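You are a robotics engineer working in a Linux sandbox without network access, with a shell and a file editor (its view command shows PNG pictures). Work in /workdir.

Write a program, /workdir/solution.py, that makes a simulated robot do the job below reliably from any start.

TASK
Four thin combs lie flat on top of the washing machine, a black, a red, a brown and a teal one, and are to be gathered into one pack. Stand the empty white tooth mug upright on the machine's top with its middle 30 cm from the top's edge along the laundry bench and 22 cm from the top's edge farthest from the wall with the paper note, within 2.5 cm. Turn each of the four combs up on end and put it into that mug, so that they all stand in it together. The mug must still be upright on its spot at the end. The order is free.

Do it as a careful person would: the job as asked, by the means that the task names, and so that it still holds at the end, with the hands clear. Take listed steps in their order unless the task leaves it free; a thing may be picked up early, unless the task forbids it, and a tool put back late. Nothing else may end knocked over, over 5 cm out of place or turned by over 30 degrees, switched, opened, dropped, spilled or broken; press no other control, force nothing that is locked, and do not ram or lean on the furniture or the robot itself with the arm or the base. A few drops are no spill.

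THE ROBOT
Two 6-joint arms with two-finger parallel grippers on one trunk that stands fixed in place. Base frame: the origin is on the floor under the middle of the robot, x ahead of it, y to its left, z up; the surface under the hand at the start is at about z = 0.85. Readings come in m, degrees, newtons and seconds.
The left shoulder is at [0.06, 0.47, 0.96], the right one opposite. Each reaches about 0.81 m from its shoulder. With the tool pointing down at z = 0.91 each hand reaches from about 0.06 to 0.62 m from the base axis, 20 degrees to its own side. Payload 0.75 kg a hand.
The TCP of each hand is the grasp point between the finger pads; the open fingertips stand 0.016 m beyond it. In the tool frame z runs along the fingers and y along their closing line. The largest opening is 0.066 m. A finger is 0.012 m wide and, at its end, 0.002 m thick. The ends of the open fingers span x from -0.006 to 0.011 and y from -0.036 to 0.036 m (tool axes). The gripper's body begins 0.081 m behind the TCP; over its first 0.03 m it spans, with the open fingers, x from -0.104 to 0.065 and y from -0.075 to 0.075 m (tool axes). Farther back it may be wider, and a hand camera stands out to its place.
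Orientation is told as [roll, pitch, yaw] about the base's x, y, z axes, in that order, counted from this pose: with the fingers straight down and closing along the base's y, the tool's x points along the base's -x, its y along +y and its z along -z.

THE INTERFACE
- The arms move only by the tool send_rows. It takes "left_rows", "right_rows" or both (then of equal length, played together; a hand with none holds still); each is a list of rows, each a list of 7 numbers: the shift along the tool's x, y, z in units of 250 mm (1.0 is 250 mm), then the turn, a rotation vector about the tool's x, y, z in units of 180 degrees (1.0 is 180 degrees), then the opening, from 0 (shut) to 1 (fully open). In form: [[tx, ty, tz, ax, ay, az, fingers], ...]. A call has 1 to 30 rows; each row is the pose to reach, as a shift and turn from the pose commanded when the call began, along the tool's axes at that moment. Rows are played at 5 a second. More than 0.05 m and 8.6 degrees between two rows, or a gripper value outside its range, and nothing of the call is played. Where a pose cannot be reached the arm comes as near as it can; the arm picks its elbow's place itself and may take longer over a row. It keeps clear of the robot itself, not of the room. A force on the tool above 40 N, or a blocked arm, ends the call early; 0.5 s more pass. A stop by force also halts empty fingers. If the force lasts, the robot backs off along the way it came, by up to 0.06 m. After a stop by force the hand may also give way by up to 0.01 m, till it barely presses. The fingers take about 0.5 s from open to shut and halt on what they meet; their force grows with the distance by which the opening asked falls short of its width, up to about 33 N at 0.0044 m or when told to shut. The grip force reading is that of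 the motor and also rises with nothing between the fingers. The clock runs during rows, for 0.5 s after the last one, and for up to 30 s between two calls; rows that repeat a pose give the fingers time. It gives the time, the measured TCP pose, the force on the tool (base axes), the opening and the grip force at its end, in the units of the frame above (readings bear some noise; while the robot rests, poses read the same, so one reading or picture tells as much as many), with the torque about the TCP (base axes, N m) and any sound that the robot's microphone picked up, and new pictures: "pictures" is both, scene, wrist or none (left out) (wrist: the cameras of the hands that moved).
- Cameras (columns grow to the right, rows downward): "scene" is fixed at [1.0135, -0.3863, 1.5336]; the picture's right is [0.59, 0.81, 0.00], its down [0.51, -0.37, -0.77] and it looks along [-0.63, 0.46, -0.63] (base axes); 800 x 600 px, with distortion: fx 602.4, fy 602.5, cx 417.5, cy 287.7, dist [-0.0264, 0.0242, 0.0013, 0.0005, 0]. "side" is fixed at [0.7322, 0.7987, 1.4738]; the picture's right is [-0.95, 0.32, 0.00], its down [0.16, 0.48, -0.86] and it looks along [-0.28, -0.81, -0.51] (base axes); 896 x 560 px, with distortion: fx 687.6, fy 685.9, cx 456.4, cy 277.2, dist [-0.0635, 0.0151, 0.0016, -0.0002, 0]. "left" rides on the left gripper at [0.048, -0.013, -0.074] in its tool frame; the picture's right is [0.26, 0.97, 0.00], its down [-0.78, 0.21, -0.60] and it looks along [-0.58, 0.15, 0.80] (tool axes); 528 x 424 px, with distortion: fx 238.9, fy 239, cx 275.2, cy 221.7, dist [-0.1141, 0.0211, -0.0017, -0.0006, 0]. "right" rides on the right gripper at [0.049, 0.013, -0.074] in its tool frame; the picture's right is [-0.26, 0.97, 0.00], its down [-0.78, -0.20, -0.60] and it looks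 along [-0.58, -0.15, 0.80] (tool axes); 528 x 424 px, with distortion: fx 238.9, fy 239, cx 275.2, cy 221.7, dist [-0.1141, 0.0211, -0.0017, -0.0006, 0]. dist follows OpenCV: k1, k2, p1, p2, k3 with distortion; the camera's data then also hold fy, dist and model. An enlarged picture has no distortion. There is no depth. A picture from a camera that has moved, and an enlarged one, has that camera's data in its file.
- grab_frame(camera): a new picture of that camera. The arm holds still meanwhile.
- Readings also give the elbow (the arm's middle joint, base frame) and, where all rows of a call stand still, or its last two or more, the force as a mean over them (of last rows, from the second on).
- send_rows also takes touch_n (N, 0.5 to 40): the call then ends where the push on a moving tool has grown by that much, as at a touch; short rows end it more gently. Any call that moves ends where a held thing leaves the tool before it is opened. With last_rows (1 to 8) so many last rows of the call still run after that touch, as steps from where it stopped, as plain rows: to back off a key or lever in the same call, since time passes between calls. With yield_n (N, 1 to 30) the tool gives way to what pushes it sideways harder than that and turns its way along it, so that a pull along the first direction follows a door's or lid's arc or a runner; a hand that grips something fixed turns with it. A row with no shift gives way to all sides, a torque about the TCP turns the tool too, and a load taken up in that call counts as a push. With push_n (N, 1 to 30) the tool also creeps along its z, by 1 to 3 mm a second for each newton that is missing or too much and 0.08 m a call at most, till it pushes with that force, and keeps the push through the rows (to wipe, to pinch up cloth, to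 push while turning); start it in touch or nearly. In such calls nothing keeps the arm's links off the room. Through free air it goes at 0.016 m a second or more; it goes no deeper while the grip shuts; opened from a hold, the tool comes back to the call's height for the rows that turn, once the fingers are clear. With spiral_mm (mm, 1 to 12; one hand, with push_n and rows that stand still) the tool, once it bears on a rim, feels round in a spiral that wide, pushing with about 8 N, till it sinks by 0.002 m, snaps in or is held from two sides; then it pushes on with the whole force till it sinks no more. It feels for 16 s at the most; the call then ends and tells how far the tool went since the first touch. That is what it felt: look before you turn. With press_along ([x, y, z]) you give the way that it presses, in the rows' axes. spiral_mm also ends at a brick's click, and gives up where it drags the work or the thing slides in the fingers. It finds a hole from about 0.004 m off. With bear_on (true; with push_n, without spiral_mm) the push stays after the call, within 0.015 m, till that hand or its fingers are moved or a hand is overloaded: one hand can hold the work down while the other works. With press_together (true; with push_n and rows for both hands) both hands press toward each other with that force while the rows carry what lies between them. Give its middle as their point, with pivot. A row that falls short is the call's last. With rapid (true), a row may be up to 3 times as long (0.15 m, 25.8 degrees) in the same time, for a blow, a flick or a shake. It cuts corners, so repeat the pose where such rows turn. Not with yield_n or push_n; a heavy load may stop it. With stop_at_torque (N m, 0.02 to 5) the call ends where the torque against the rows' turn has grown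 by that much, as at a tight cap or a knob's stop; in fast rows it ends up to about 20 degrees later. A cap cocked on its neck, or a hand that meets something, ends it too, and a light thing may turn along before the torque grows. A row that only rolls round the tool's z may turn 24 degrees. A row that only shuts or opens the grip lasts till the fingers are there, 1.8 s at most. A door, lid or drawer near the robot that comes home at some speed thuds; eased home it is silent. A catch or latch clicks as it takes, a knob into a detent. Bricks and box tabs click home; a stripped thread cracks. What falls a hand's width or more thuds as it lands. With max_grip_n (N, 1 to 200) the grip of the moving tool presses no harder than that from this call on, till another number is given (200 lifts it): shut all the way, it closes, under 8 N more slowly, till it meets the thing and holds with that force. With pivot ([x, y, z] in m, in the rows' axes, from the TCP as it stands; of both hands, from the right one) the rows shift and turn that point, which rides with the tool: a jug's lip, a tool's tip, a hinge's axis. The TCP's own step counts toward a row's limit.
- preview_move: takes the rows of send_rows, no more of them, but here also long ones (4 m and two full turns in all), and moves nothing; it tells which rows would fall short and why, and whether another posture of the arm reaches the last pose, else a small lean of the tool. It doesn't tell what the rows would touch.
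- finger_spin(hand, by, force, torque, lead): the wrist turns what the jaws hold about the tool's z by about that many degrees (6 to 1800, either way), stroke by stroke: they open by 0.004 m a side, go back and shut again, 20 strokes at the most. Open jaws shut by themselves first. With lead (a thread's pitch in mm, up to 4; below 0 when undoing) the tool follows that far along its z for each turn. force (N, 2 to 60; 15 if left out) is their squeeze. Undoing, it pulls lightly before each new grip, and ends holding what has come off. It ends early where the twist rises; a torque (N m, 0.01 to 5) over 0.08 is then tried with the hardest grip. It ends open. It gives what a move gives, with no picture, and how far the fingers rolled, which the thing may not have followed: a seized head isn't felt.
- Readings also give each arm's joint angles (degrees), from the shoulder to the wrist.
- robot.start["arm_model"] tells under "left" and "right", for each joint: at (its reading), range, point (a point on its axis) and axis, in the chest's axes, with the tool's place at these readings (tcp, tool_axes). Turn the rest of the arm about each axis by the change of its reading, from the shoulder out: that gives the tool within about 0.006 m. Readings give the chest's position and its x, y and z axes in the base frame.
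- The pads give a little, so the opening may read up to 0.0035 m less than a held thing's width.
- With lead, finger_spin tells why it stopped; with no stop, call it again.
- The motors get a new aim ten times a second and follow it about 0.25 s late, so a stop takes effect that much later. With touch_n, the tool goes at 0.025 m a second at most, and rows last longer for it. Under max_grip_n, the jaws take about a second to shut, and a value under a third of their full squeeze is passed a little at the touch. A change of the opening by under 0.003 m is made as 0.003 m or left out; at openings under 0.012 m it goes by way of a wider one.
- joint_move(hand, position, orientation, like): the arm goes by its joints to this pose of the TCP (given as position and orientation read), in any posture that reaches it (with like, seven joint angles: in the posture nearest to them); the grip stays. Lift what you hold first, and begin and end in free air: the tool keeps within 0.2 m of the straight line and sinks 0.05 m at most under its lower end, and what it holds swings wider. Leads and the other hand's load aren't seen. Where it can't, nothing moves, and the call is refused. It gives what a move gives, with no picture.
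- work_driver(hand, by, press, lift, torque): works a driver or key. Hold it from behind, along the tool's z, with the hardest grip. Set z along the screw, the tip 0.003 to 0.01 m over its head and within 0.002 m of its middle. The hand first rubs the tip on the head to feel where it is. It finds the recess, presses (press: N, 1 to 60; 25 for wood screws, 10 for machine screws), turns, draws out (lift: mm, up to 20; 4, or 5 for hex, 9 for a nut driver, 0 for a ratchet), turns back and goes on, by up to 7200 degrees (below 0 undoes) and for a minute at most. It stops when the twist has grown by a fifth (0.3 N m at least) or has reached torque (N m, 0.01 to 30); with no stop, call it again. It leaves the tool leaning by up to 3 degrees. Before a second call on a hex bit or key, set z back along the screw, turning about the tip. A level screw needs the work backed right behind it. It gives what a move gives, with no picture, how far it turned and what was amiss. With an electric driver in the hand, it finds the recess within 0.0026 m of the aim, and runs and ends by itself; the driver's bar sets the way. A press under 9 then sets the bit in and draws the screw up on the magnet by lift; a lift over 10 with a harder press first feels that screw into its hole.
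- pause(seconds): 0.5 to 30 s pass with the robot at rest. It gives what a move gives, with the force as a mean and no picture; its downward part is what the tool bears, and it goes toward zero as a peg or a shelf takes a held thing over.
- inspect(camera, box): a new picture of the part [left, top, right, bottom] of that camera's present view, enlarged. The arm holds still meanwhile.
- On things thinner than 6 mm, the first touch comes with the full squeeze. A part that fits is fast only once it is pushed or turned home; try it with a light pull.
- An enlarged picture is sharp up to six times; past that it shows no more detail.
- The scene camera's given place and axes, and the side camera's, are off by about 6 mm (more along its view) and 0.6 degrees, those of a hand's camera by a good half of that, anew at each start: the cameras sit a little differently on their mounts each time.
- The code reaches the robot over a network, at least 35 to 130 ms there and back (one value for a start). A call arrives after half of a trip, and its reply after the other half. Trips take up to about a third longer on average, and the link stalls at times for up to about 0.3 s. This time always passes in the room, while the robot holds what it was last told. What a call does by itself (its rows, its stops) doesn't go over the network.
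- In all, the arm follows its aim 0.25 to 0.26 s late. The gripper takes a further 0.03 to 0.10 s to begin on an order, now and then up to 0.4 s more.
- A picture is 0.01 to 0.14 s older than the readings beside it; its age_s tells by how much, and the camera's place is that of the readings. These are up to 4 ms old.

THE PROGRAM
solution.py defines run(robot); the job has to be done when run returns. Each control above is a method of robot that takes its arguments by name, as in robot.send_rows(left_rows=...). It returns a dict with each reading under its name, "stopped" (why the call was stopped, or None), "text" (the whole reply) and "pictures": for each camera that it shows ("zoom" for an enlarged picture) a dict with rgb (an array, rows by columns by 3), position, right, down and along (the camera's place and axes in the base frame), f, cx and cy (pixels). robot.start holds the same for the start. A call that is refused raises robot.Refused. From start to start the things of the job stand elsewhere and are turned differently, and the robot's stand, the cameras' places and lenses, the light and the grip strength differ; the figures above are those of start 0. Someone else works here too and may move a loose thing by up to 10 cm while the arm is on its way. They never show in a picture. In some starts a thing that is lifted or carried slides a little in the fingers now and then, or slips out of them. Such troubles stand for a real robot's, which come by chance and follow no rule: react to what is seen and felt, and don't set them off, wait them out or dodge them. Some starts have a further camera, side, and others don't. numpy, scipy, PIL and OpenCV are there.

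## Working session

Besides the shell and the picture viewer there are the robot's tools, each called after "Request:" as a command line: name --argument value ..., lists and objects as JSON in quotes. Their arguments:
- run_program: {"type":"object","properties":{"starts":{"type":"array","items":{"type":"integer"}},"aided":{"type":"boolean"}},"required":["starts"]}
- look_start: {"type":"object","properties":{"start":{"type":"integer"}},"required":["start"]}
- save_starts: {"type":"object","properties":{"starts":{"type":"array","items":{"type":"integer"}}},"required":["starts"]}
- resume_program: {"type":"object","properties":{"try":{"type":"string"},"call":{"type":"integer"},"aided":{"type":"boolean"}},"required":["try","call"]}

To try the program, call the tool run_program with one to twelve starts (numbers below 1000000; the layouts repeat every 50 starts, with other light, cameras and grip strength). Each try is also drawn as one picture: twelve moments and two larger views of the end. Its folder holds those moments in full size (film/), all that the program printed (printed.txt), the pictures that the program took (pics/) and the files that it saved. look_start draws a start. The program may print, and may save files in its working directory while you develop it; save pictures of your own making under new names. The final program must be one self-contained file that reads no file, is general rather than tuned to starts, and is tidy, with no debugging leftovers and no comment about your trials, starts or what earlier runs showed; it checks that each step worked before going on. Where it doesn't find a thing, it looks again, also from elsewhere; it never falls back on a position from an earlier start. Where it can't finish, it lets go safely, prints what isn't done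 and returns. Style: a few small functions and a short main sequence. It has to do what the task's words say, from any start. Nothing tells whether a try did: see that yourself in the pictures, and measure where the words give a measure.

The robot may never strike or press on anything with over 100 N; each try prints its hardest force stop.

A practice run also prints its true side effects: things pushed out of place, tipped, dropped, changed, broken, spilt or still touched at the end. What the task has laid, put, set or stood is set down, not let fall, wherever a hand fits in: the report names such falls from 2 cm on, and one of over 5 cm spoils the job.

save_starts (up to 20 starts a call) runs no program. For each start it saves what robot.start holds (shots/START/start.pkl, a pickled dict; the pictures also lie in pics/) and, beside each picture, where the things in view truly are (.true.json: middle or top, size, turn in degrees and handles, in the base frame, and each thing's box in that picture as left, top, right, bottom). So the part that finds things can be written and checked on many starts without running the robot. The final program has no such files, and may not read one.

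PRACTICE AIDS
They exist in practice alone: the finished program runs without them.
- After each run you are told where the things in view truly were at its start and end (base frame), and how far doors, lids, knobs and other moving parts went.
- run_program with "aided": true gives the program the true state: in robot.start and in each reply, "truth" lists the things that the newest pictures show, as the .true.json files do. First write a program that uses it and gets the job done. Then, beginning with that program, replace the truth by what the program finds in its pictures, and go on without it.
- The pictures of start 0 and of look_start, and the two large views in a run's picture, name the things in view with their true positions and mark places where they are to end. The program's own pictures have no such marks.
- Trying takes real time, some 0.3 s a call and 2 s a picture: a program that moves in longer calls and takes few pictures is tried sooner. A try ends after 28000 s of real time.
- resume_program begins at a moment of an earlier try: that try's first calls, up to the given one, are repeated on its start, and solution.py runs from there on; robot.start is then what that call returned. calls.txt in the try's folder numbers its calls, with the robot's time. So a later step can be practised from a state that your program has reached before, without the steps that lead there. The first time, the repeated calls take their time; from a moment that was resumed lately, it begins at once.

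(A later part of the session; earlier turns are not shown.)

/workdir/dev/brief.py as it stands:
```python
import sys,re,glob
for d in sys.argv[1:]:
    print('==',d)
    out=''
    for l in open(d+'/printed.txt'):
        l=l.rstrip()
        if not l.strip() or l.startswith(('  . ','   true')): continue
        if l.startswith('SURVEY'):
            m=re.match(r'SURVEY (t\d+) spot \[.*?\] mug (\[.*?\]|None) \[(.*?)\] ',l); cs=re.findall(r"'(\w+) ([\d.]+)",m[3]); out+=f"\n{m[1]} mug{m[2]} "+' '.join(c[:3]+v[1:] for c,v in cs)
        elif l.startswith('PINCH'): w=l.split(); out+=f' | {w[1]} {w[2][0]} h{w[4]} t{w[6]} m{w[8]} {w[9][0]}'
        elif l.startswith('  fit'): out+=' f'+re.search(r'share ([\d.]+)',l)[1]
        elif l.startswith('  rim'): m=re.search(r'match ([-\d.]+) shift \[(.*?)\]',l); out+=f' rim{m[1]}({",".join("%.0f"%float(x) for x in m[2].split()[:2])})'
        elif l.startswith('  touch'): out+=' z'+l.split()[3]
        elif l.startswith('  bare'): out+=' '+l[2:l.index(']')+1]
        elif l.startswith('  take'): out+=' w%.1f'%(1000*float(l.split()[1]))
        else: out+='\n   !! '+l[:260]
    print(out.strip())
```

```bash
cd /workdir/dev; python brief.py ../runs/011_start*
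```

```text
== ../runs/011_start11
t6 mug[-174.  -11.] bla.77 red.92 tea.97 bro.97 rim0.91(4,16) rim0.43(-4,-2) w5.0 z+4.1
t42 mug[ 2. -3.] bla.78 bro.97 red.93 tea.97 rim0.88(2,16) | brown r h0 t30 m31 d f1.00 f0.75
   !! Looking again, as the brown comb is not where it was seen.
t75 mug[ 2. -3.] bla.78 red.93 tea.97 bro.96 | teal r h12 t30 m31 d f1.00 f1.00 z-1.1 w32.8 f0.87 rim0.56(0,0)
t129 mug[ 3. -1.] bla.78 red.92 bro.96 | brown r h0 t35 m30 d f1.00 f0.97 z-2.3 w32.8 f0.88 rim0.49(1,-2)
t182 mug[ 5. -1.] bla.78 red.92 | black l h18 t30 m19 r f1.00 f1.00 z+0.7 w32.8 z-7.6
t230 mug[5. 0.] red.92 bla.98 | black r h87 t30 m31 d f1.00 f1.00 z-0.8 w32.8 f0.91 rim0.59(-0,-2)
t288 mug[ 5. -1.] red.92 | red l h0 t30 m19 r f1.00 f1.00 z+0.3 w32.8 z-8.0
t335 mug[5. 2.] red.97 | red r h87 t30 m31 d f1.00 f1.00 z-1.3 w32.8 f0.87 rim0.50(0,-3)
t392 mug[5. 4.] 
   !! The four combs stand in the mug on its spot.
== ../runs/011_start12
t6 mug[-184.  -12.] bla.73 red.95 bro.97 tea.99 rim1.00(8,12) rim0.74(3,-6) w2.1 z-0.3
t45 mug[  9. -17.] bla.73 red.95 bro.97 tea.99 rim0.84(-8,-8) rim0.46(3,-6) w4.4 z+1.1
t80 mug[-1.  4.] bla.73 red.95 bro.97 tea.99 rim0.89(4,8) | red l h3 t30 m31 d f1.00 f1.00 z+3.7 w32.8 f0.93 rim0.65(-0,0)
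t148 mug[0. 5.] bla.73 bro.97 tea.99 | black l h351 t20 m30 d f0.96 bare [ 3. 20.] f0.48
   !! Looking again, as the black comb is not where it was seen.
t165 mug[1. 4.] bla.85 bro.97 tea.99 | black l h351 t20 m30 d f1.00 f1.00 z+3.5 w33.0 f0.93 rim0.63(3,2)
t220 mug[2. 3.] bro.97 tea.99 | brown r h0 t30 m19 r f1.00 f0.98 z-2.7 w32.8 z+9.7
t263 mug[2. 3.] bro.99 tea.99 | brown l h270 t30 m31 d f1.00 f1.00 z+3.2 w32.8 f0.87 rim0.63(-3,0)
t319 mug[2. 3.] tea.99 | teal r h0 t30 m19 r f1.00 f1.00 z-1.3 w33.0 z+9.6
t362 mug[2. 3.] tea.99 | teal l h270 t30 m31 d f1.00 f1.00 z+3.1 w33.0 f0.94 rim0.69(-3,0)
t417 mug[2. 4.] 
   !! The four combs stand in the mug on its spot.
== ../runs/011_start26
t6 mug[-124.    3.] bro.96 red.95 tea.98 bla.95 rim0.81(6,0) rim0.57(4,0) w4.4 z+0.9
t44 mug[  5. -11.] red.87 tea.98 bla.95 bro.95 rim0.85(6,0) rim0.54(1,0) w5.6 z+6.6
t78 mug[7. 1.] red.82 tea.98 bla.95 bro.95 rim1.02(9,-3) | black l h18 t30 m31 d f1.00 f1.00 z+6.1 w32.9 f0.93 rim0.73(0,0)
   !! Looking again, as the black comb is not seen in the mug. rim0.91(8,-2)
t177 mug[8. 0.] red.95 tea.99 bro.98 | red l h12 t40 m22 d f1.00 f1.00 z+6.1 w32.9 f0.87 rim0.69(-2,-2)
t226 mug[10. -1.] tea.98 bro.95 | teal r h357 t30 m19 r f1.00 f1.00 z+2.6 w32.6 z+5.6
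t270 mug[10.  0.] bro.95 tea.99 | teal l h270 t30 m31 d f1.00 f0.93 z+6.8
   !! Looking again, as the left fingers shut to 0 mm.
t296 mug[ 9. -1.] bro.95 tea.99 | teal l h273 t30 m21 d f1.00 f1.00 z+5.5 w32.9 f0.93 rim0.71(0,-0)
t351 mug[10.  0.] bro.95 | brown r h3 t50 m13 r f1.00 f1.00 z+3.9 w32.9 z+7.3
t395 mug[10.  0.] bro.96 | brown l h267 t30 m31 d f1.00 f1.00 z+6.0 w32.9 f0.88 rim0.68(-1,-0)
t448 mug[11.  0.] 
   !! The four combs stand in the mug on its spot.
== ../runs/011_start28
t6 mug[-111.    1.] bro.97 bla.91 red.98 tea.99 rim0.82(-9,-9) rim0.64(4,2) w2.0 z+6.8
t41 mug[3. 0.] bla.92 red.97 tea.99 bro.97 rim0.96(-6,-12) | black l h12 t30 m31 d f0.98 f0.99 z+6.1 w32.8 f0.93 rim0.53(0,-2)
t111 mug[ 3. -1.] tea.99 red.97 bro.97 | red l h342 t30 m31 d f1.00 f1.00 z+5.9 w32.9 f0.90 rim0.50(-0,2)
t164 mug[ 5. -1.] tea.99 bro.97 | teal r h6 t30 m19 r f1.00 f1.00 z-0.2 w32.8
   !!   STOPPED time_s: 194.6 | left_position: [0.1682, 0.2521, 1.1176] | left_orientation: [0.0, -14.8, -59.7] | left_ft_force: [-1.3, -1.2, 1.4] | left_ft_torque: [0.16, -0.03, 0.06] | left_gripper_width: 0.066 | left_finger_force: 0.1 | left_joint angles: [64.7, 
   !! Looking again, as the right arm did not get there: stopped in row 7 (right hand): the held thing left the tool; the commanded pose is now the measured one.
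t202 mug[ 5. -1.] tea.98 bro.97 | teal l h264 t30 m29 d f1.00 f1.00 z+5.1 w32.9 f0.93 rim0.51(-0,2)
t257 mug[7. 0.] bro.97 | brown r h12 t35 m18 r f1.00 f0.98 z-0.4 w32.9 z+4.7
t301 mug[ 7. -1.] bro.97 | brown l h264 t30 m31 d f1.00 f1.00 z+4.8 w32.8 f0.93 rim0.46(-2,2)
t358 mug[ 8. -1.] 
   !! The four combs stand in the mug on its spot.
== ../runs/011_start3
t6 mug[-121.    1.] tea.99 bla.96 red.97 bro.98 rim0.81(2,0) rim0.55(0,-1) w3.6 z+0.2
t41 mug[9. 9.] bro.98 tea.99 bla.96 red.95 rim0.77(2,4) rim0.55(2,-3) w4.3 z-0.4
t77 mug[ 3. 16.] bro.98 tea.99 red.95 bla.96 rim0.80(2,2) rim0.54(1,-2) w4.3 z+0.2
t112 mug[ 9. 13.] bro.98 tea.99 red.95 bla.96 rim0.79(2,4) rim0.57(2,-2) w3.3 z+13.4
t144 mug[19. -3.] bro.98 tea.99 bla.96 red.96 rim0.85(0,2) rim0.61(2,-2) w2.0 z+3.5
t178 mug[10.  0.] bro.98 tea.99 red.96 bla.96 rim0.82(3,2) rim0.59(-1,-2) w2.3 z+0.1
t213 mug[6. 9.] bro.98 tea.99 bla.96 red.95 rim0.79(1,3) rim0.55(1,-2) w2.3 z+0.3
t253 mug[16. 23.] red.92 bro.98 tea.99 bla.96 rim0.78(2,4) rim0.57(2,-3) w4.0 z+0.3
t287 mug[ 8. 11.] bro.98 tea.99 bla.96 red.95 rim0.75(0,4) rim0.57(2,-3) w5.3 z-0.1
t322 mug[ 6. 11.] bro.98 tea.99 bla.96 red.94 rim0.77(1,3) rim0.59(1,-2) w4.0 z+4.9
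t354 mug[13.  4.] bro.98 tea.99 red.95 bla.96 rim0.79(1,3) rim0.55(1,-2) w2.3 z+6.5
t386 mug[6. 0.] bro.98 tea.99 bla.96 red.96 rim0.83(-4,12) | brown r h0 t30 m31 d f1.00 f0.98 z+8.8 w32.7 f0.86 rim0.76(0,0)
   !! Looking again, as the brown comb is not seen in the mug. rim0.85(-4,10)
t487 mug[7. 2.] red.96 tea.99 bla.98 | teal r h0 t30 m31 d f1.00 f1.00 z+10.5 w32.7 f0.92 rim0.64(-0,0)
t538 mug[7. 2.] red.92 bla.96 | black l h357 t30 m19 r f1.00 f1.00 z-3.2 w32.7 z-5.4
t588 mug[8. 2.] red.92 bla.97 | black r h90 t30 m31 d f1.00 bare [ 3. 20.] f0.99 bare [3. 3.]
   !! Looking again, as there is no room for a finger beside the black comb.
t606 mug[7. 2.] red.92 bla.97 | black r h90 t30 m21 d f1.00 bare [ 3. 20.] f1.00 bare [ 3. 20.] z+9.9 w32.7 f0.89 rim0.46(0,0)
t663 mug[8. 3.] red.92 | red l h327 t25 m19 r f1.00 f1.00 z-3.7 w32.7 z-1.4
t709 mug[8. 2.] red.95 | red r h90 t30 m31 d f1.00 bare [3. 3.] f0.99 bare [3. 3.]
   !! Looking again, as there is no room for a finger beside the red comb.
t726 mug[8. 2.] red.95 | red r h90 t30 m21 d f1.00 bare [ 3. 20.] f0.99 bare [3. 3.] z+9.7 w32.7 f0.94 rim0.52(-0,0)
t780 mug[8. 2.] 
   !! The four combs stand in the mug on its spot.
== ../runs/011_start7
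t6 mug[-80.  10.] bro.99 tea.99 red.98 bla.98 rim0.80(14,-10) rim0.18(-8,10)
   !! Looking again, as the mug is not where it was seen.
t25 mug[-151.   -3.] bro.99 tea.99 red.98 bla.98 rim0.85(15,-12) rim0.52(-8,4) w7.3 z-0.4
t61 mug[12.  0.] tea.99 red.98 bla.98 bro.99 rim0.92(10,-10) rim0.52(-4,6) w2.6 z+0.0
t96 mug[9. 8.] tea.99 red.98 bla.98 bro.99 rim0.90(9,-10) rim0.52(-4,6) w4.4 z+0.1
t131 mug[ 9. 17.] bro.99 tea.99 red.97 bla.98 rim0.87(12,-10) rim0.39(-6,4) w3.9 z+0.2
t166 mug[7. 5.] tea.99 red.98 bla.98 bro.99 rim0.93(12,-11) | teal r h3 t30 m31 d f1.00 f1.00 z+7.8 w33.0 f0.93 rim0.44(-2,-1)
   !! Looking again, as the teal comb is not seen in the mug. rim0.85(10,-12)
t265 mug[8. 6.] bla.98 red.98 bro.99 | brown r h0 t30 m30 d f1.00 f1.00 z+7.4 w33.0 f0.93 rim0.48(-2,0)
t316 mug[8. 7.] red.98 bla.98 | red l h336 t30 m19 r f1.00 f1.00 z+1.1 w33.0 z+4.8
t362 mug[7. 7.] red.96 bla.98 | red r h93 t30 m31 d f1.00 bare [ 3. 20.] f1.00 bare [ 3. 20.]
   !! Looking again, as there is no room for a finger beside the red comb.
t380 mug[8. 7.] red.96 bla.98 | red r h93 t30 m21 d f1.00 bare [ 3. 20.] f1.00 bare [ 3. 20.] z+11.5
   !! Looking again, as the right fingers shut to 0 mm.
t404 mug[8. 7.] red.96 bla.98 | red r h93 t40 m28 d f1.00 bare [ 3. 20.] f1.00 bare [ 3. 20.]
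   !! Looking again, as there is no room for a finger beside the red comb.
t423 mug[8. 7.] red.96 bla.98 | red l h273 t30 m19 r f1.00 f1.00 z+1.2 w33.0 z+2.0
t463 mug[8. 7.] red.97 bla.98 | red l h270 t30 m19 r f1.00 f1.00 z+1.0 w32.8 z+2.0
t504 mug[8. 8.] red.96 bla.98 | black l h342 t25 m19 r f1.00 bare [18. 20.] f1.00 bare [18. 20.] z+1.9 w32.8 z+2.0
t546 mug[6. 9.] bla.93 red.97 | black r h30 t45 m24 d f1.00 f1.00 z+6.2 w33.0 f0.64 f0.75 f0.72 f0.40
   !! Looking again, as the comb is not seen clearly in the fingers. z-0.2
t622 mug[7. 7.] bla.93 red.97 | black r h30 t35 m13 d f1.00 f1.00 z+7.1 w33.0 f0.88 rim0.43(-2,-2)
t674 mug[7. 8.] red.96 | red r h90 t30 m11 d f1.00 bare [ 3. 20.] f1.00 bare [ 3. 20.] z+7.5 w33.0 f0.91 rim0.43(-0,-0)
t730 mug[7. 8.] 
   !! The four combs stand in the mug on its spot.
== ../runs/011_start8
t6 mug[-148.   14.] bro.96 bla.83 red.93 tea.99 rim0.80(-14,-3) rim0.66(2,2) w4.4 z+1.0
t42 mug[  0. -14.] bro.97 bla.83 red.94 tea.99 rim0.76(-2,2) rim0.43(-4,0) w4.4 z+0.3
t78 mug[6. 6.] bro.97 bla.83 red.93 tea.99 rim0.86(-5,4) | brown r h357 t30 m31 d f1.00 f1.00 z+4.1 w33.0 f0.95 rim0.69(0,0)
t148 mug[7. 6.] red.91 bla.83 tea.99 | teal r h0 t30 m31 d f1.00 f1.00 z+4.3 w32.8 f0.96 rim0.75(-0,0)
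t200 mug[7. 6.] red.91 bla.83 | red l h0 t30 m19 r f1.00 f1.00 z+3.8 w32.8 z+7.1
t243 mug[7. 6.] bla.83 red.97 | red r h90 t30 m31 d f1.00 f1.00 bare [20.  3.]
   !! Looking again, as there is no room for a finger beside the red comb.
t261 mug[8. 7.] bla.83 red.96 | red r h90 t30 m21 d f1.00 f1.00 bare [20.  3.] z+4.7 w32.8 f0.93 rim0.82(-0,0)
t316 mug[7. 7.] bla.83 | black l h336 t25 m19 r f0.99 bare [ 3. 20.] f0.03
   !! Looking again, as the black comb is not where it was seen.
t335 mug[8. 7.] bla.91 | black l h339 t25 m18 r f1.00 f1.00 z+4.6 w32.8 z+4.2
t378 mug[7. 7.] bla.97 | black r h90 t30 m31 d f1.00 bare [ 3. 20.] f0.99 bare [ 3. 20.]
   !! Looking again, as there is no room for a finger beside the black comb.
t396 mug[8. 7.] bla.97 | black r h90 t30 m21 d f1.00 bare [ 3. 20.] f0.99 bare [ 3. 20.] z+4.4 w32.8 f0.89 rim0.65(-0,2)
t451 mug[8. 7.] 
   !! The four combs stand in the mug on its spot.
== ../runs/011_start9
t6 mug[-73.   2.] tea.98 bla.97 red.97 bro.96 rim0.80(4,-10) rim0.69(-5,-4) w2.3 z-3.1
t49 mug[14.  2.] tea.98 bla.97 red.96 bro.97 rim0.76(2,-8) rim0.69(-2,-7) w1.6 z-0.6
t89 mug[12.  0.] tea.98 bla.97 red.96 bro.97 rim0.83(2,-8) rim0.70(-3,-6) w2.0 z-1.1
t130 mug[13. -2.] bla.97 red.96 bro.96 tea.98 rim0.77(1,-6) rim0.71(-2,-6)
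   !! Looking again, as the left fingers shut to 0 mm.
t157 mug[15. -1.] tea.98 bla.97 red.96 bro.96 rim0.80(2,-8) rim0.68(-2,-6) w2.0 z+10.8
t192 mug[-3.  0.] tea.98 bla.97 red.97 bro.96 rim0.91(3,-8) | red l h342 t30 m31 d f1.00 f0.64
   !! Looking again, as the red comb is not where it was seen.
t225 mug[-3. -1.] tea.98 bla.97 red.97 bro.96 | black l h348 t25 m31 d f1.00 bare [ 3. 20.] f1.00 z+1.9 w33.1 f0.94 rim0.73(-1,2)
t279 mug[-1. -3.] red.97 bro.96 tea.98 | red l h342 t25 m31 d f1.00 f1.00 z+2.4 w33.1 f0.94 rim0.75(-4,2)
t331 mug[ 0. -3.] bro.96 tea.98 | brown r h9 t30 m19 r f1.00 f0.95 z-0.4 w33.1 z-0.9
t377 mug[-1. -3.] bro.98 tea.98 | brown l h270 t30 m31 d f1.00 f1.00 z+2.3 w32.8 f0.88 rim0.67(-0,2)
t432 mug[ 1. -4.] tea.98 | teal r h0 t30 m19 r f1.00 f1.00 z+1.0 w33.1 z-1.2
t480 mug[ 1. -4.] tea.99 | teal l h273 t30 m31 d f1.00 f1.00 z+2.4 w33.1 f0.88 rim0.56(-1,3)
t534 mug[ 0. -4.] 
   !! The four combs stand in the mug on its spot.
```

```bash
cd /workdir/dev; ls ../runs | tail -9; sed -n '/^SURVEY t213/,/^SURVEY t287/p' ../runs/011_start3/printed.txt | grep -v 'park' | cut -c1-175 | sed 's/true \[\(.\{45\}\).*/true \1/'; sed -n '/^SURVEY t49/,/^SURVEY t89/p' ../runs/011_start9/printed.txt | grep -v 'park' | cut -c1-175 | sed 's/true \[\(.\{45\}\).*/true \1/'
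```

```text
010_start6
011_start11
011_start12
011_start26
011_start28
011_start3
011_start7
011_start8
011_start9
SURVEY t213 spot [ 0.534 -0.054] mug [6. 9.] ['brown 0.98 0.428,-0.154 0', 'teal 0.99 0.464,-0.230 0', 'black 0.96 0.479,0.159 177', 'red 0.95 0.482,0.065 147'] [] pic 25
   true ' mug [0.536, -0.042, 0.899] y96 t0 f0.85', '
  . swing<move_mug r t222 [ 0.457 -0.079  1.069] e [-0.5 -0.9 -0.8] [ 0.   0.2 -0. ] F [-10.9, -13.9, -5.0] w 0.034 sl 41
  rim sight_mug<move_mug match 0.79 shift [1. 3. 0.] pic 26
  . settle<move_mug r t224 [ 0.536 -0.074  0.986] e [ 0.2  0.7 -0.6] [-0.   0.1  0.2] F [-14.0, -13.8, -1.6] w 0.034 sl 36
  rim sight_mug<move_mug match 0.55 shift [ 1.  -2.5  0. ] pic 27
  . move_mug r t226 [ 0.537 -0.076  0.952] e [-0.1  1.4  0.5] [ 0.  -0.   0.2] F [2.4, 4.0, 5.1] w 0.034 sl 41
  take 0.0023 33.2
  . move_mug r t229 [ 0.538 -0.076  0.971] e [-0.3 -0.1 -1.6] [ 0.1  0.2 -0. ] F [0.1, -0.4, -9.2] w 0.0017 sl 38
  . move_mug r t230 [ 0.533 -0.082  0.97 ] e [ 0.8 -1.1 -2.2] [ 0.1  0.3 -0.2] F [15.9, 18.9, -0.3] w 0.0017 sl 41
  . touch_down<move_mug r t231 [ 0.533 -0.082  0.962] e [ 0.9 -1.3 -1.2] [-0.1  0.2 -0.3] F [2.0, 2.9, 5.3] w 0.0017 sl 42
  touch move_mug at +0.3 side [ 5.3 -1.5] z [np.float64(8.6), np.float64(7.4), np.float64(6.4), np.float64(5.6), np.float64(4.4), np.float64(3.7), np.float64(2.6), np.float64(
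  . move_mug r t244 [ 0.538 -0.084  0.993] e [-0.5 -1.2 -0.2] [ 0.2 -0.  -0.1] F [-0.4, 0.1, -7.4] w 0.0337 sl 37
SURVEY t253 spot [ 0.534 -0.054] mug [16. 23.] ['red 0.92 0.479,0.072 147', 'brown 0.98 0.428,-0.154 0', 'teal 0.99 0.464,-0.230 0', 'black 0.96 0.479,0.159 177'] [] pic 29
   true ' mug [0.547, -0.027, 0.899] y73 t0 f0.85', '
  . swing<move_mug r t261 [ 0.468 -0.064  1.07 ] e [ 1.  -0.2 -0.1] [ 0.2 -0.1 -0.1] F [-12.6, -14.6, -5.5] w 0.0337 sl 35
  rim sight_mug<move_mug match 0.78 shift [1.5 4.5 0. ] pic 30
  . settle<move_mug r t264 [ 0.547 -0.058  0.987] e [ 0.4  1.2 -0.2] [ 0.1 -0.1  0.1] F [-14.7, -16.5, -3.1] w 0.0337 sl 28
  rim sight_mug<move_mug match 0.57 shift [ 1.5 -3.   0. ] pic 31
  . move_mug r t265 [ 0.548 -0.062  0.95 ] e [ 0.2  0.2 -1.6] [ 0.2 -0.1  0.2] F [3.2, 3.8, 4.9] w 0.0337 sl 33
  take 0.004 33.4
  . move_mug r t268 [ 0.548 -0.064  0.967] e [-0.5 -0.8 -2.7] [-0.1  0.1 -0.2] F [-1.2, -0.2, -9.4] w 0.004 sl 31
  . move_mug r t269 [ 0.533 -0.081  0.967] e [ 0.5 -0.2 -2.4] [-0.1  0.1 -0.1] F [15.8, 19.1, -0.4] w 0.004 sl 41
  . touch_down<move_mug r t270 [ 0.533 -0.082  0.96 ] e [ 0.6 -1.1 -1.1] [-0.3 -0.  -0.2] F [2.6, 3.4, 5.3] w 0.004 sl 42
  touch move_mug at +0.3 side [ 2.3 -0.2] z [np.float64(9.9), np.float64(7.3), np.float64(3.4), np.float64(1.2), np.float64(0.5), np.float64(0.3), np.float64(0.3)] Fz [6.5, 8.
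  . move_mug r t278 [ 0.536 -0.081  0.987] e [ 1.4  0.1 -0.9] [0.2 0.1 0.1] F [-0.8, -0.4, -8.2] w 0.0337 sl 38
SURVEY t287 spot [ 0.534 -0.054] mug [ 8. 11.] ['brown 0.98 0.428,-0.154 0', 'teal 0.99 0.464,-0.230 0', 'black 0.96 0.479,0.159 177', 'red 0.95 0.482,0.065 147'] [] pic 33
SURVEY t49 spot [0.533 0.005] mug [14.  2.] ['teal 0.98 0.497,-0.163 0', 'black 0.97 0.550,0.229 168', 'red 0.96 0.539,0.121 162', 'brown 0.97 0.459,-0.094 9'] [] pic 5
   true ' mug [0.545, -0.002, 0.899] y144 t0 f0.85', 
  . swing<move_mug l t59 [0.493 0.077 1.071] e [-0.2 -0.9  0.7] [-0.5 -0.1 -0.2] F [-16.4, 9.7, -4.9] w 0.0339 sl 40
  rim sight_mug<move_mug match 0.76 shift [ 1.5 -8.   0. ] pic 6
  . settle<move_mug l t62 [ 0.517 -0.005  0.988] e [ 1.4 -0.1  0.7] [-0.6  0.3  0.2] F [-17.4, 15.8, -2.0] w 0.0339 sl 27
  rim sight_mug<move_mug match 0.69 shift [-2.5 -7.   0. ] pic 7
  . move_mug l t64 [ 0.514 -0.013  0.953] e [ 1.  -1.5  0.6] [-0.  -0.4 -0.1] F [2.4, -2.4, 5.5] w 0.0339 sl 30
  take 0.0016 21.6
  . move_mug l t66 [ 0.514 -0.014  0.969] e [ 0.7  0.  -2.9] [0.3 0.2 0.1] F [-0.1, -1.0, -8.8] w 0.0016 sl 27
  . move_mug l t67 [ 0.505 -0.014  0.969] e [ 0.7  0.2 -2.8] [-0.   0.1  0.1] F [21.1, -18.5, -0.4] w 0.0016 sl 30
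  . touch_down<move_mug l t68 [ 0.504 -0.015  0.962] e [ 0.3 -1.  -0.5] [ 0.1 -0.3  0.2] F [3.0, -2.4, 5.9] w 0.0016 sl 31
  touch move_mug at -0.6 side [-0.5 -2.5] z [np.float64(10.5), np.float64(6.6), np.float64(5.7), np.float64(3.1), np.float64(1.8), np.float64(1.0), np.float64(-0.6), np.float6
  . move_mug l t78 [ 0.503 -0.017  0.986] e [-0.9 -0.3  0.1] [-0.   0.1 -0.2] F [-0.2, -0.8, -9.2] w 0.0335 sl 28
SURVEY t89 spot [0.533 0.005] mug [12.  0.] ['teal 0.98 0.497,-0.163 0', 'black 0.97 0.550,0.229 168', 'red 0.96 0.539,0.121 162', 'brown 0.97 0.459,-0.094 9'] [] pic 9
```

View /workdir/runs/011_start3/film.png

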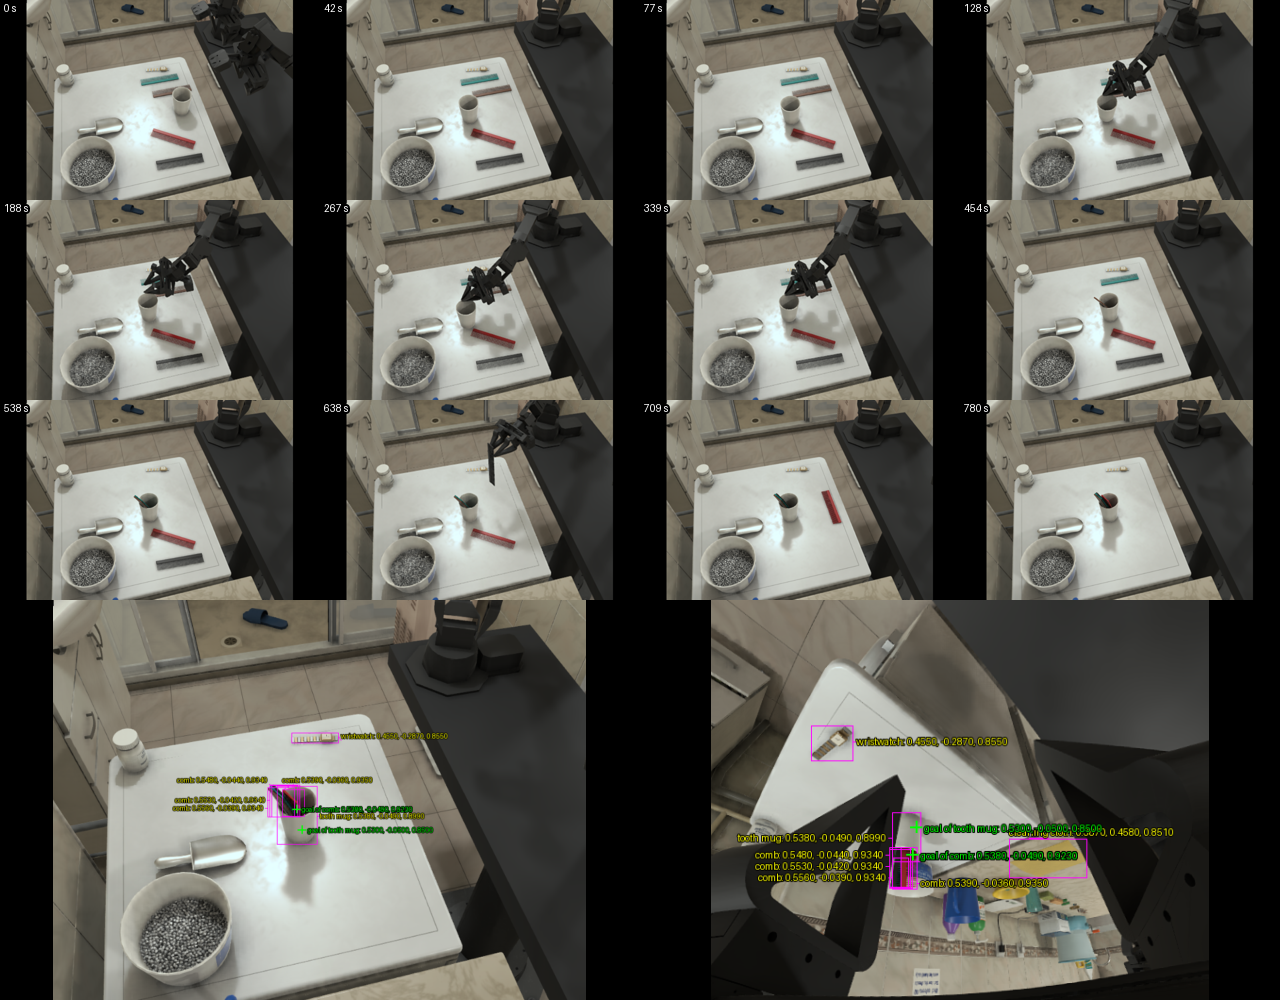

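```bash
cd /workdir; ls; ls dev runs; cat dev/p_motion.py
```

```text
dev
pics
runs
shots
solution.py
start0
view
dev:
brief.py
build.sh
camerr.py
cols.pkl
comb.npz
corner.npy
dbg.py
e1.py
e2.py
e3.py
exp_base.py
exp_util.py
geo.py
kin.py
lib.py
mont.py
p_motion.py
p_task.py
p_vision.py
plot.py
rect.py
show.py
stats.py
summ.py
t_back.py
t_col.py
t_col2.py
t_comb.py
t_corner.py
t_corner2.py
t_fit.py
t_full.py
t_hand.py
t_lag.py
t_lag2.py
t_lag3.py
t_mug.py
t_mug2.py
t_plan.py
t_rim.py
t_rim2.py
t_rim3.py
t_stuck.py
t_wrist.py

runs:
002_start1
005_start0
006_start0
007_start0
007_start10
007_start5
008_start0
009_start0
010_start1
010_start2
010_start4
010_start6
011_start11
011_start12
011_start26
011_start28
011_start3
011_start7
011_start8
011_start9
"""Stand the tooth mug on its spot on the washing machine and put the four combs into it."""
from collections import namedtuple
from itertools import product

import cv2
import numpy as np
from scipy.optimize import least_squares
from scipy.spatial.transform import Rotation

UP = np.array([0.0, 0.0, 1.0])
TOOL_DOWN = np.diag([-1.0, 1.0, -1.0])
TOOL_AHEAD = np.array([[0.0, 0.0, 1.0], [0.0, 1.0, 0.0], [-1.0, 0.0, 0.0]])
MAX_OPENING = 0.066
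SAFE_Z = 1.07


class Setback(Exception):
    """A step did not work; the job goes on from a fresh look."""


def turned(rotvec):
    return cv2.Rodrigues(np.asarray(rotvec, float))[0]


def euler(axes, *angles):
    """Turns in degrees about the named axes, each carried along by the ones before."""
    matrix = np.eye(3)
    for axis, angle in zip(axes, angles):
        matrix = matrix @ turned(np.eye(3)["xyz".index(axis)] * np.radians(angle))
    return matrix


def rotvec(matrix):
    return Rotation.from_matrix(matrix).as_rotvec()


def along(heading):
    return euler("z", heading)[:, 0]


def bearing(vector):
    return np.degrees(np.arctan2(vector[1], vector[0]))


def gap(a, b):
    """Distance seen from above."""
    return np.linalg.norm((a - b)[..., :2], axis=-1)


def tool_axes(heading, tilt, rolled=False):
    """Fingers swung from straight down by tilt toward heading; rolled puts the camera on top."""
    return euler("zy", heading, -tilt) @ TOOL_DOWN @ euler("z", 180 * rolled)


def between(a, b, t):
    """The pose at this share of the straight way from pose a to pose b."""
    return a[0] + t * (b[0] - a[0]), a[1] @ turned(t * rotvec(a[1].T @ b[1]))


# ---------------------------------------------------------------- moving

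class Arm:
    """One arm, moved by its joints with their friction lag fed forward."""

    def __init__(self, robot, hand):
        self.robot, self.hand = robot, hand
        self.side = 1 if hand == "left" else -1
        model = robot.start["arm_model"][hand]
        points = np.array(model["point"] + [model["tcp"]])[[1, 3, 5, 7]]
        self.shoulder = points[0] + robot.start["chest position"]
        self.links = np.linalg.norm(np.diff(points, axis=0), axis=1)
        self.lag = np.array([[-0.12, -1.6, -0.57, -0.15, -0.35, -0.2], [0.12, -0.73, 0.41, 0.15, 0.25, 0.2]])
        self.opening, self.trail = MAX_OPENING, []
        self.read(robot.start)
        self.command = self.p, self.R

    def read(self, reply):
        self.p = np.array(reply[self.hand + "_position"])
        self.R = euler("zyx", *reply[self.hand + "_orientation"][::-1]) @ TOOL_DOWN
        self.width = reply[self.hand + "_gripper_width"]
        self.q = self.joints(self.p, self.R)

    def joints(self, p, R):
        """Azimuth, upper arm's elevation, elbow's bend and the three wrist angles."""
        upper, fore, hand = self.links
        wrist = p - hand * R[:, 2] - self.shoulder
        far = min(np.linalg.norm(wrist), upper + fore - 1e-4)
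        rise = np.degrees(np.arctan2(wrist[2], np.hypot(*wrist[:2]))
                          + np.arccos((far ** 2 + upper ** 2 - fore ** 2) / (2 * far * upper)))
        bend = np.degrees(np.arccos((far ** 2 - upper ** 2 - fore ** 2) / (2 * upper * fore)))
        rest = euler("zy", bearing(wrist), bend - rise).T @ R @ TOOL_AHEAD.T
        hand = np.arctan2(rest[1, 0], -rest[2, 0]), np.arccos(rest[0, 0]), np.arctan2(rest[0, 1], rest[0, 2])
        return np.r_[bearing(wrist), rise, bend, np.degrees(hand)]

    def pose(self, q):
        upper, fore = euler("zy", q[0], -q[1]), euler("zy", q[0], q[2] - q[1])
        R = fore @ euler("xyx", *q[3:]) @ TOOL_AHEAD
        return self.shoulder + np.c_[upper[:, 0], fore[:, 0], R[:, 2]] @ self.links, R

    def slack(self, p, R):
        """Degrees that the pose lies inside the joints' comfortable range."""
        q = self.joints(p, R)
        return min(q[2] - 16, 140 - q[2], 130 - abs(q[3]), q[4] - 8, 122 - q[4], 172 - abs(q[5]))

    def above(self, p, R, height=SAFE_Z):
        """The place at this height over p, or as near to it as the arm comfortably gets."""
        outward = along(bearing(p - R[:, 2] * self.links[2] - self.shoulder))
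        places = [np.r_[p[:2], height] + shift * outward for shift in sorted(np.arange(-0.14, 0.1, 0.02), key=abs)]
        return max(places, key=lambda place: min(self.slack(place, R), 8))

    def play(self, poses, opening):
        p0, R0 = self.command
        rows = [[*map(float, R0.T @ (p - p0) / 0.25), *map(float, rotvec(R0.T @ R) / np.pi),
                 float(opening / MAX_OPENING)] for p, R in poses]
        reply = self.robot.send_rows(**{self.hand + "_rows": rows}, pictures="none")
        self.read(reply)
        self.opening, self.command = opening, poses[-1]
        astray = (np.linalg.norm(self.p - self.command[0]) > 0.04
                  or np.linalg.norm(rotvec(self.R.T @ self.command[1])) > 0.12)
        if reply["stopped"] or astray:
            self.command = self.p, self.R
            raise Setback(f"the {self.hand} arm did not get there: {reply['stopped'] or 'it fell short'}")

    def sag(self, q, rising):
        """The part of the joints' lag that grows with the weight on the shoulder and on the forearm's roll."""
        p, R = self.pose(q)
        weight = p - 0.1 * R[:, 2] - self.shoulder
        twist = np.cross(R[:, 2], UP) @ euler("zy", q[0], q[2] - q[1])[:, 0]
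        return np.array([0, weight @ along(q[0]) * (4.8 if rising else 1.9), 0, 0.66 * twist, 0, 0])

    def move(self, p, R, step=0.015, opening=None, straight=True):
        """Go to a pose, straight or joint by joint, in rows of this step."""
        def on_way(t):
            if straight:
                return self.joints(*between((self.p, self.R), (p, R), t))
            return self.q + t * (self.joints(p, R) - self.q)

        fine = [self.pose(on_way(t)) for t in np.linspace(0, 1, 17)]
        count = max(max(np.linalg.norm(b[0] - a[0]) / step, np.linalg.norm(rotvec(a[1].T @ b[1])) / 0.1)
                    for a, b in zip(fine, fine[1:]))
        path = np.array([on_way(t) for t in np.linspace(0, 1, int(16 * count) + 2)])
        rate = np.gradient(path, axis=0) * (len(path) - 1)
        way = (rate > 0).astype(int)
        lag = self.lag[way, range(6)] + [self.sag(q, rising) for q, rising in zip(path, way[:, 1])]
        aims = path + np.where(abs(rate) > 0.04, lag, self.joints(*self.command) - self.q)
        if self.trail:
            self.trail.append((self.p, self.R, straight))
        for first in range(0, len(aims), 30):
            self.play([self.pose(q) for q in aims[first:first + 30]], self.opening if opening is None else opening)
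        self.lag[way[-1], range(6)] += 0.25 * np.clip(path[-1] - self.q, -0.8, 0.8) * (abs(rate[-1]) > 0.5)

    def swing(self, p, R, opening=None):
        """A long move through free air."""
        self.move(p, R, 0.03, opening, straight=False)

    def settle(self, p, R):
        """Go straight to a pose, and make up for what is missing of it."""
        for _ in range(3):
            self.move(p, R)
            if np.linalg.norm(self.p - p) < 0.003:
                return

    def touch_down(self, p, R):
        """Come down on p from above, and end bearing lightly on whatever holds the hand up near it."""
        self.move(p + 0.011 * UP, R)
        heights = [np.inf, np.inf, self.p[2]]
        while heights[-3] - heights[-1] > 0.0014 and heights[-1] > p[2] - 0.008:
            self.play([(self.command[0] - 0.0025 * UP, self.command[1])], self.opening)
            heights.append(self.p[2])
        self.play([(self.command[0] + 0.003 * UP, self.command[1])], self.opening)

    def take(self, thinnest, thickest):
        """Shut the fingers, and from then on remember the way back."""
        self.trail = [(self.p, self.R, True)]
        self.play([self.command] * 3, 0)
        if not thinnest < self.width < thickest:
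            raise Setback(f"the {self.hand} fingers shut to {1000 * self.width:.0f} mm")

    def release(self, opening):
        self.play([self.command] * 3, opening)
        self.trail = []

    def park(self):
        """Put back what is still held, rise, and get out of the cameras' way."""
        way_back, self.trail = self.trail, []
        if way_back and self.width > 0.001:
            for p, R, straight in way_back[::-1]:
                if gap(p, way_back[0][0]) > 0.005 or p[2] > way_back[0][0][2] + 0.01:
                    self.move(p, R, straight=straight)
            self.touch_down(*way_back[0][:2])
            self.release(min(self.width + 0.02, MAX_OPENING))
        rest = np.array([0.17, 0.25 * self.side, 1.12])
        if self.p[2] < SAFE_Z - 0.02:
            self.move(self.p + 0.03 * UP, self.R)
            self.move(self.above(self.p, self.R), self.R)
        if np.linalg.norm(self.p - rest) > 0.03:
            self.swing(rest, tool_axes(-60 * self.side, 15), MAX_OPENING)

    def look(self, around):
        return View(self.robot.grab_frame(camera=self.hand)["pictures"][self.hand], around)
```

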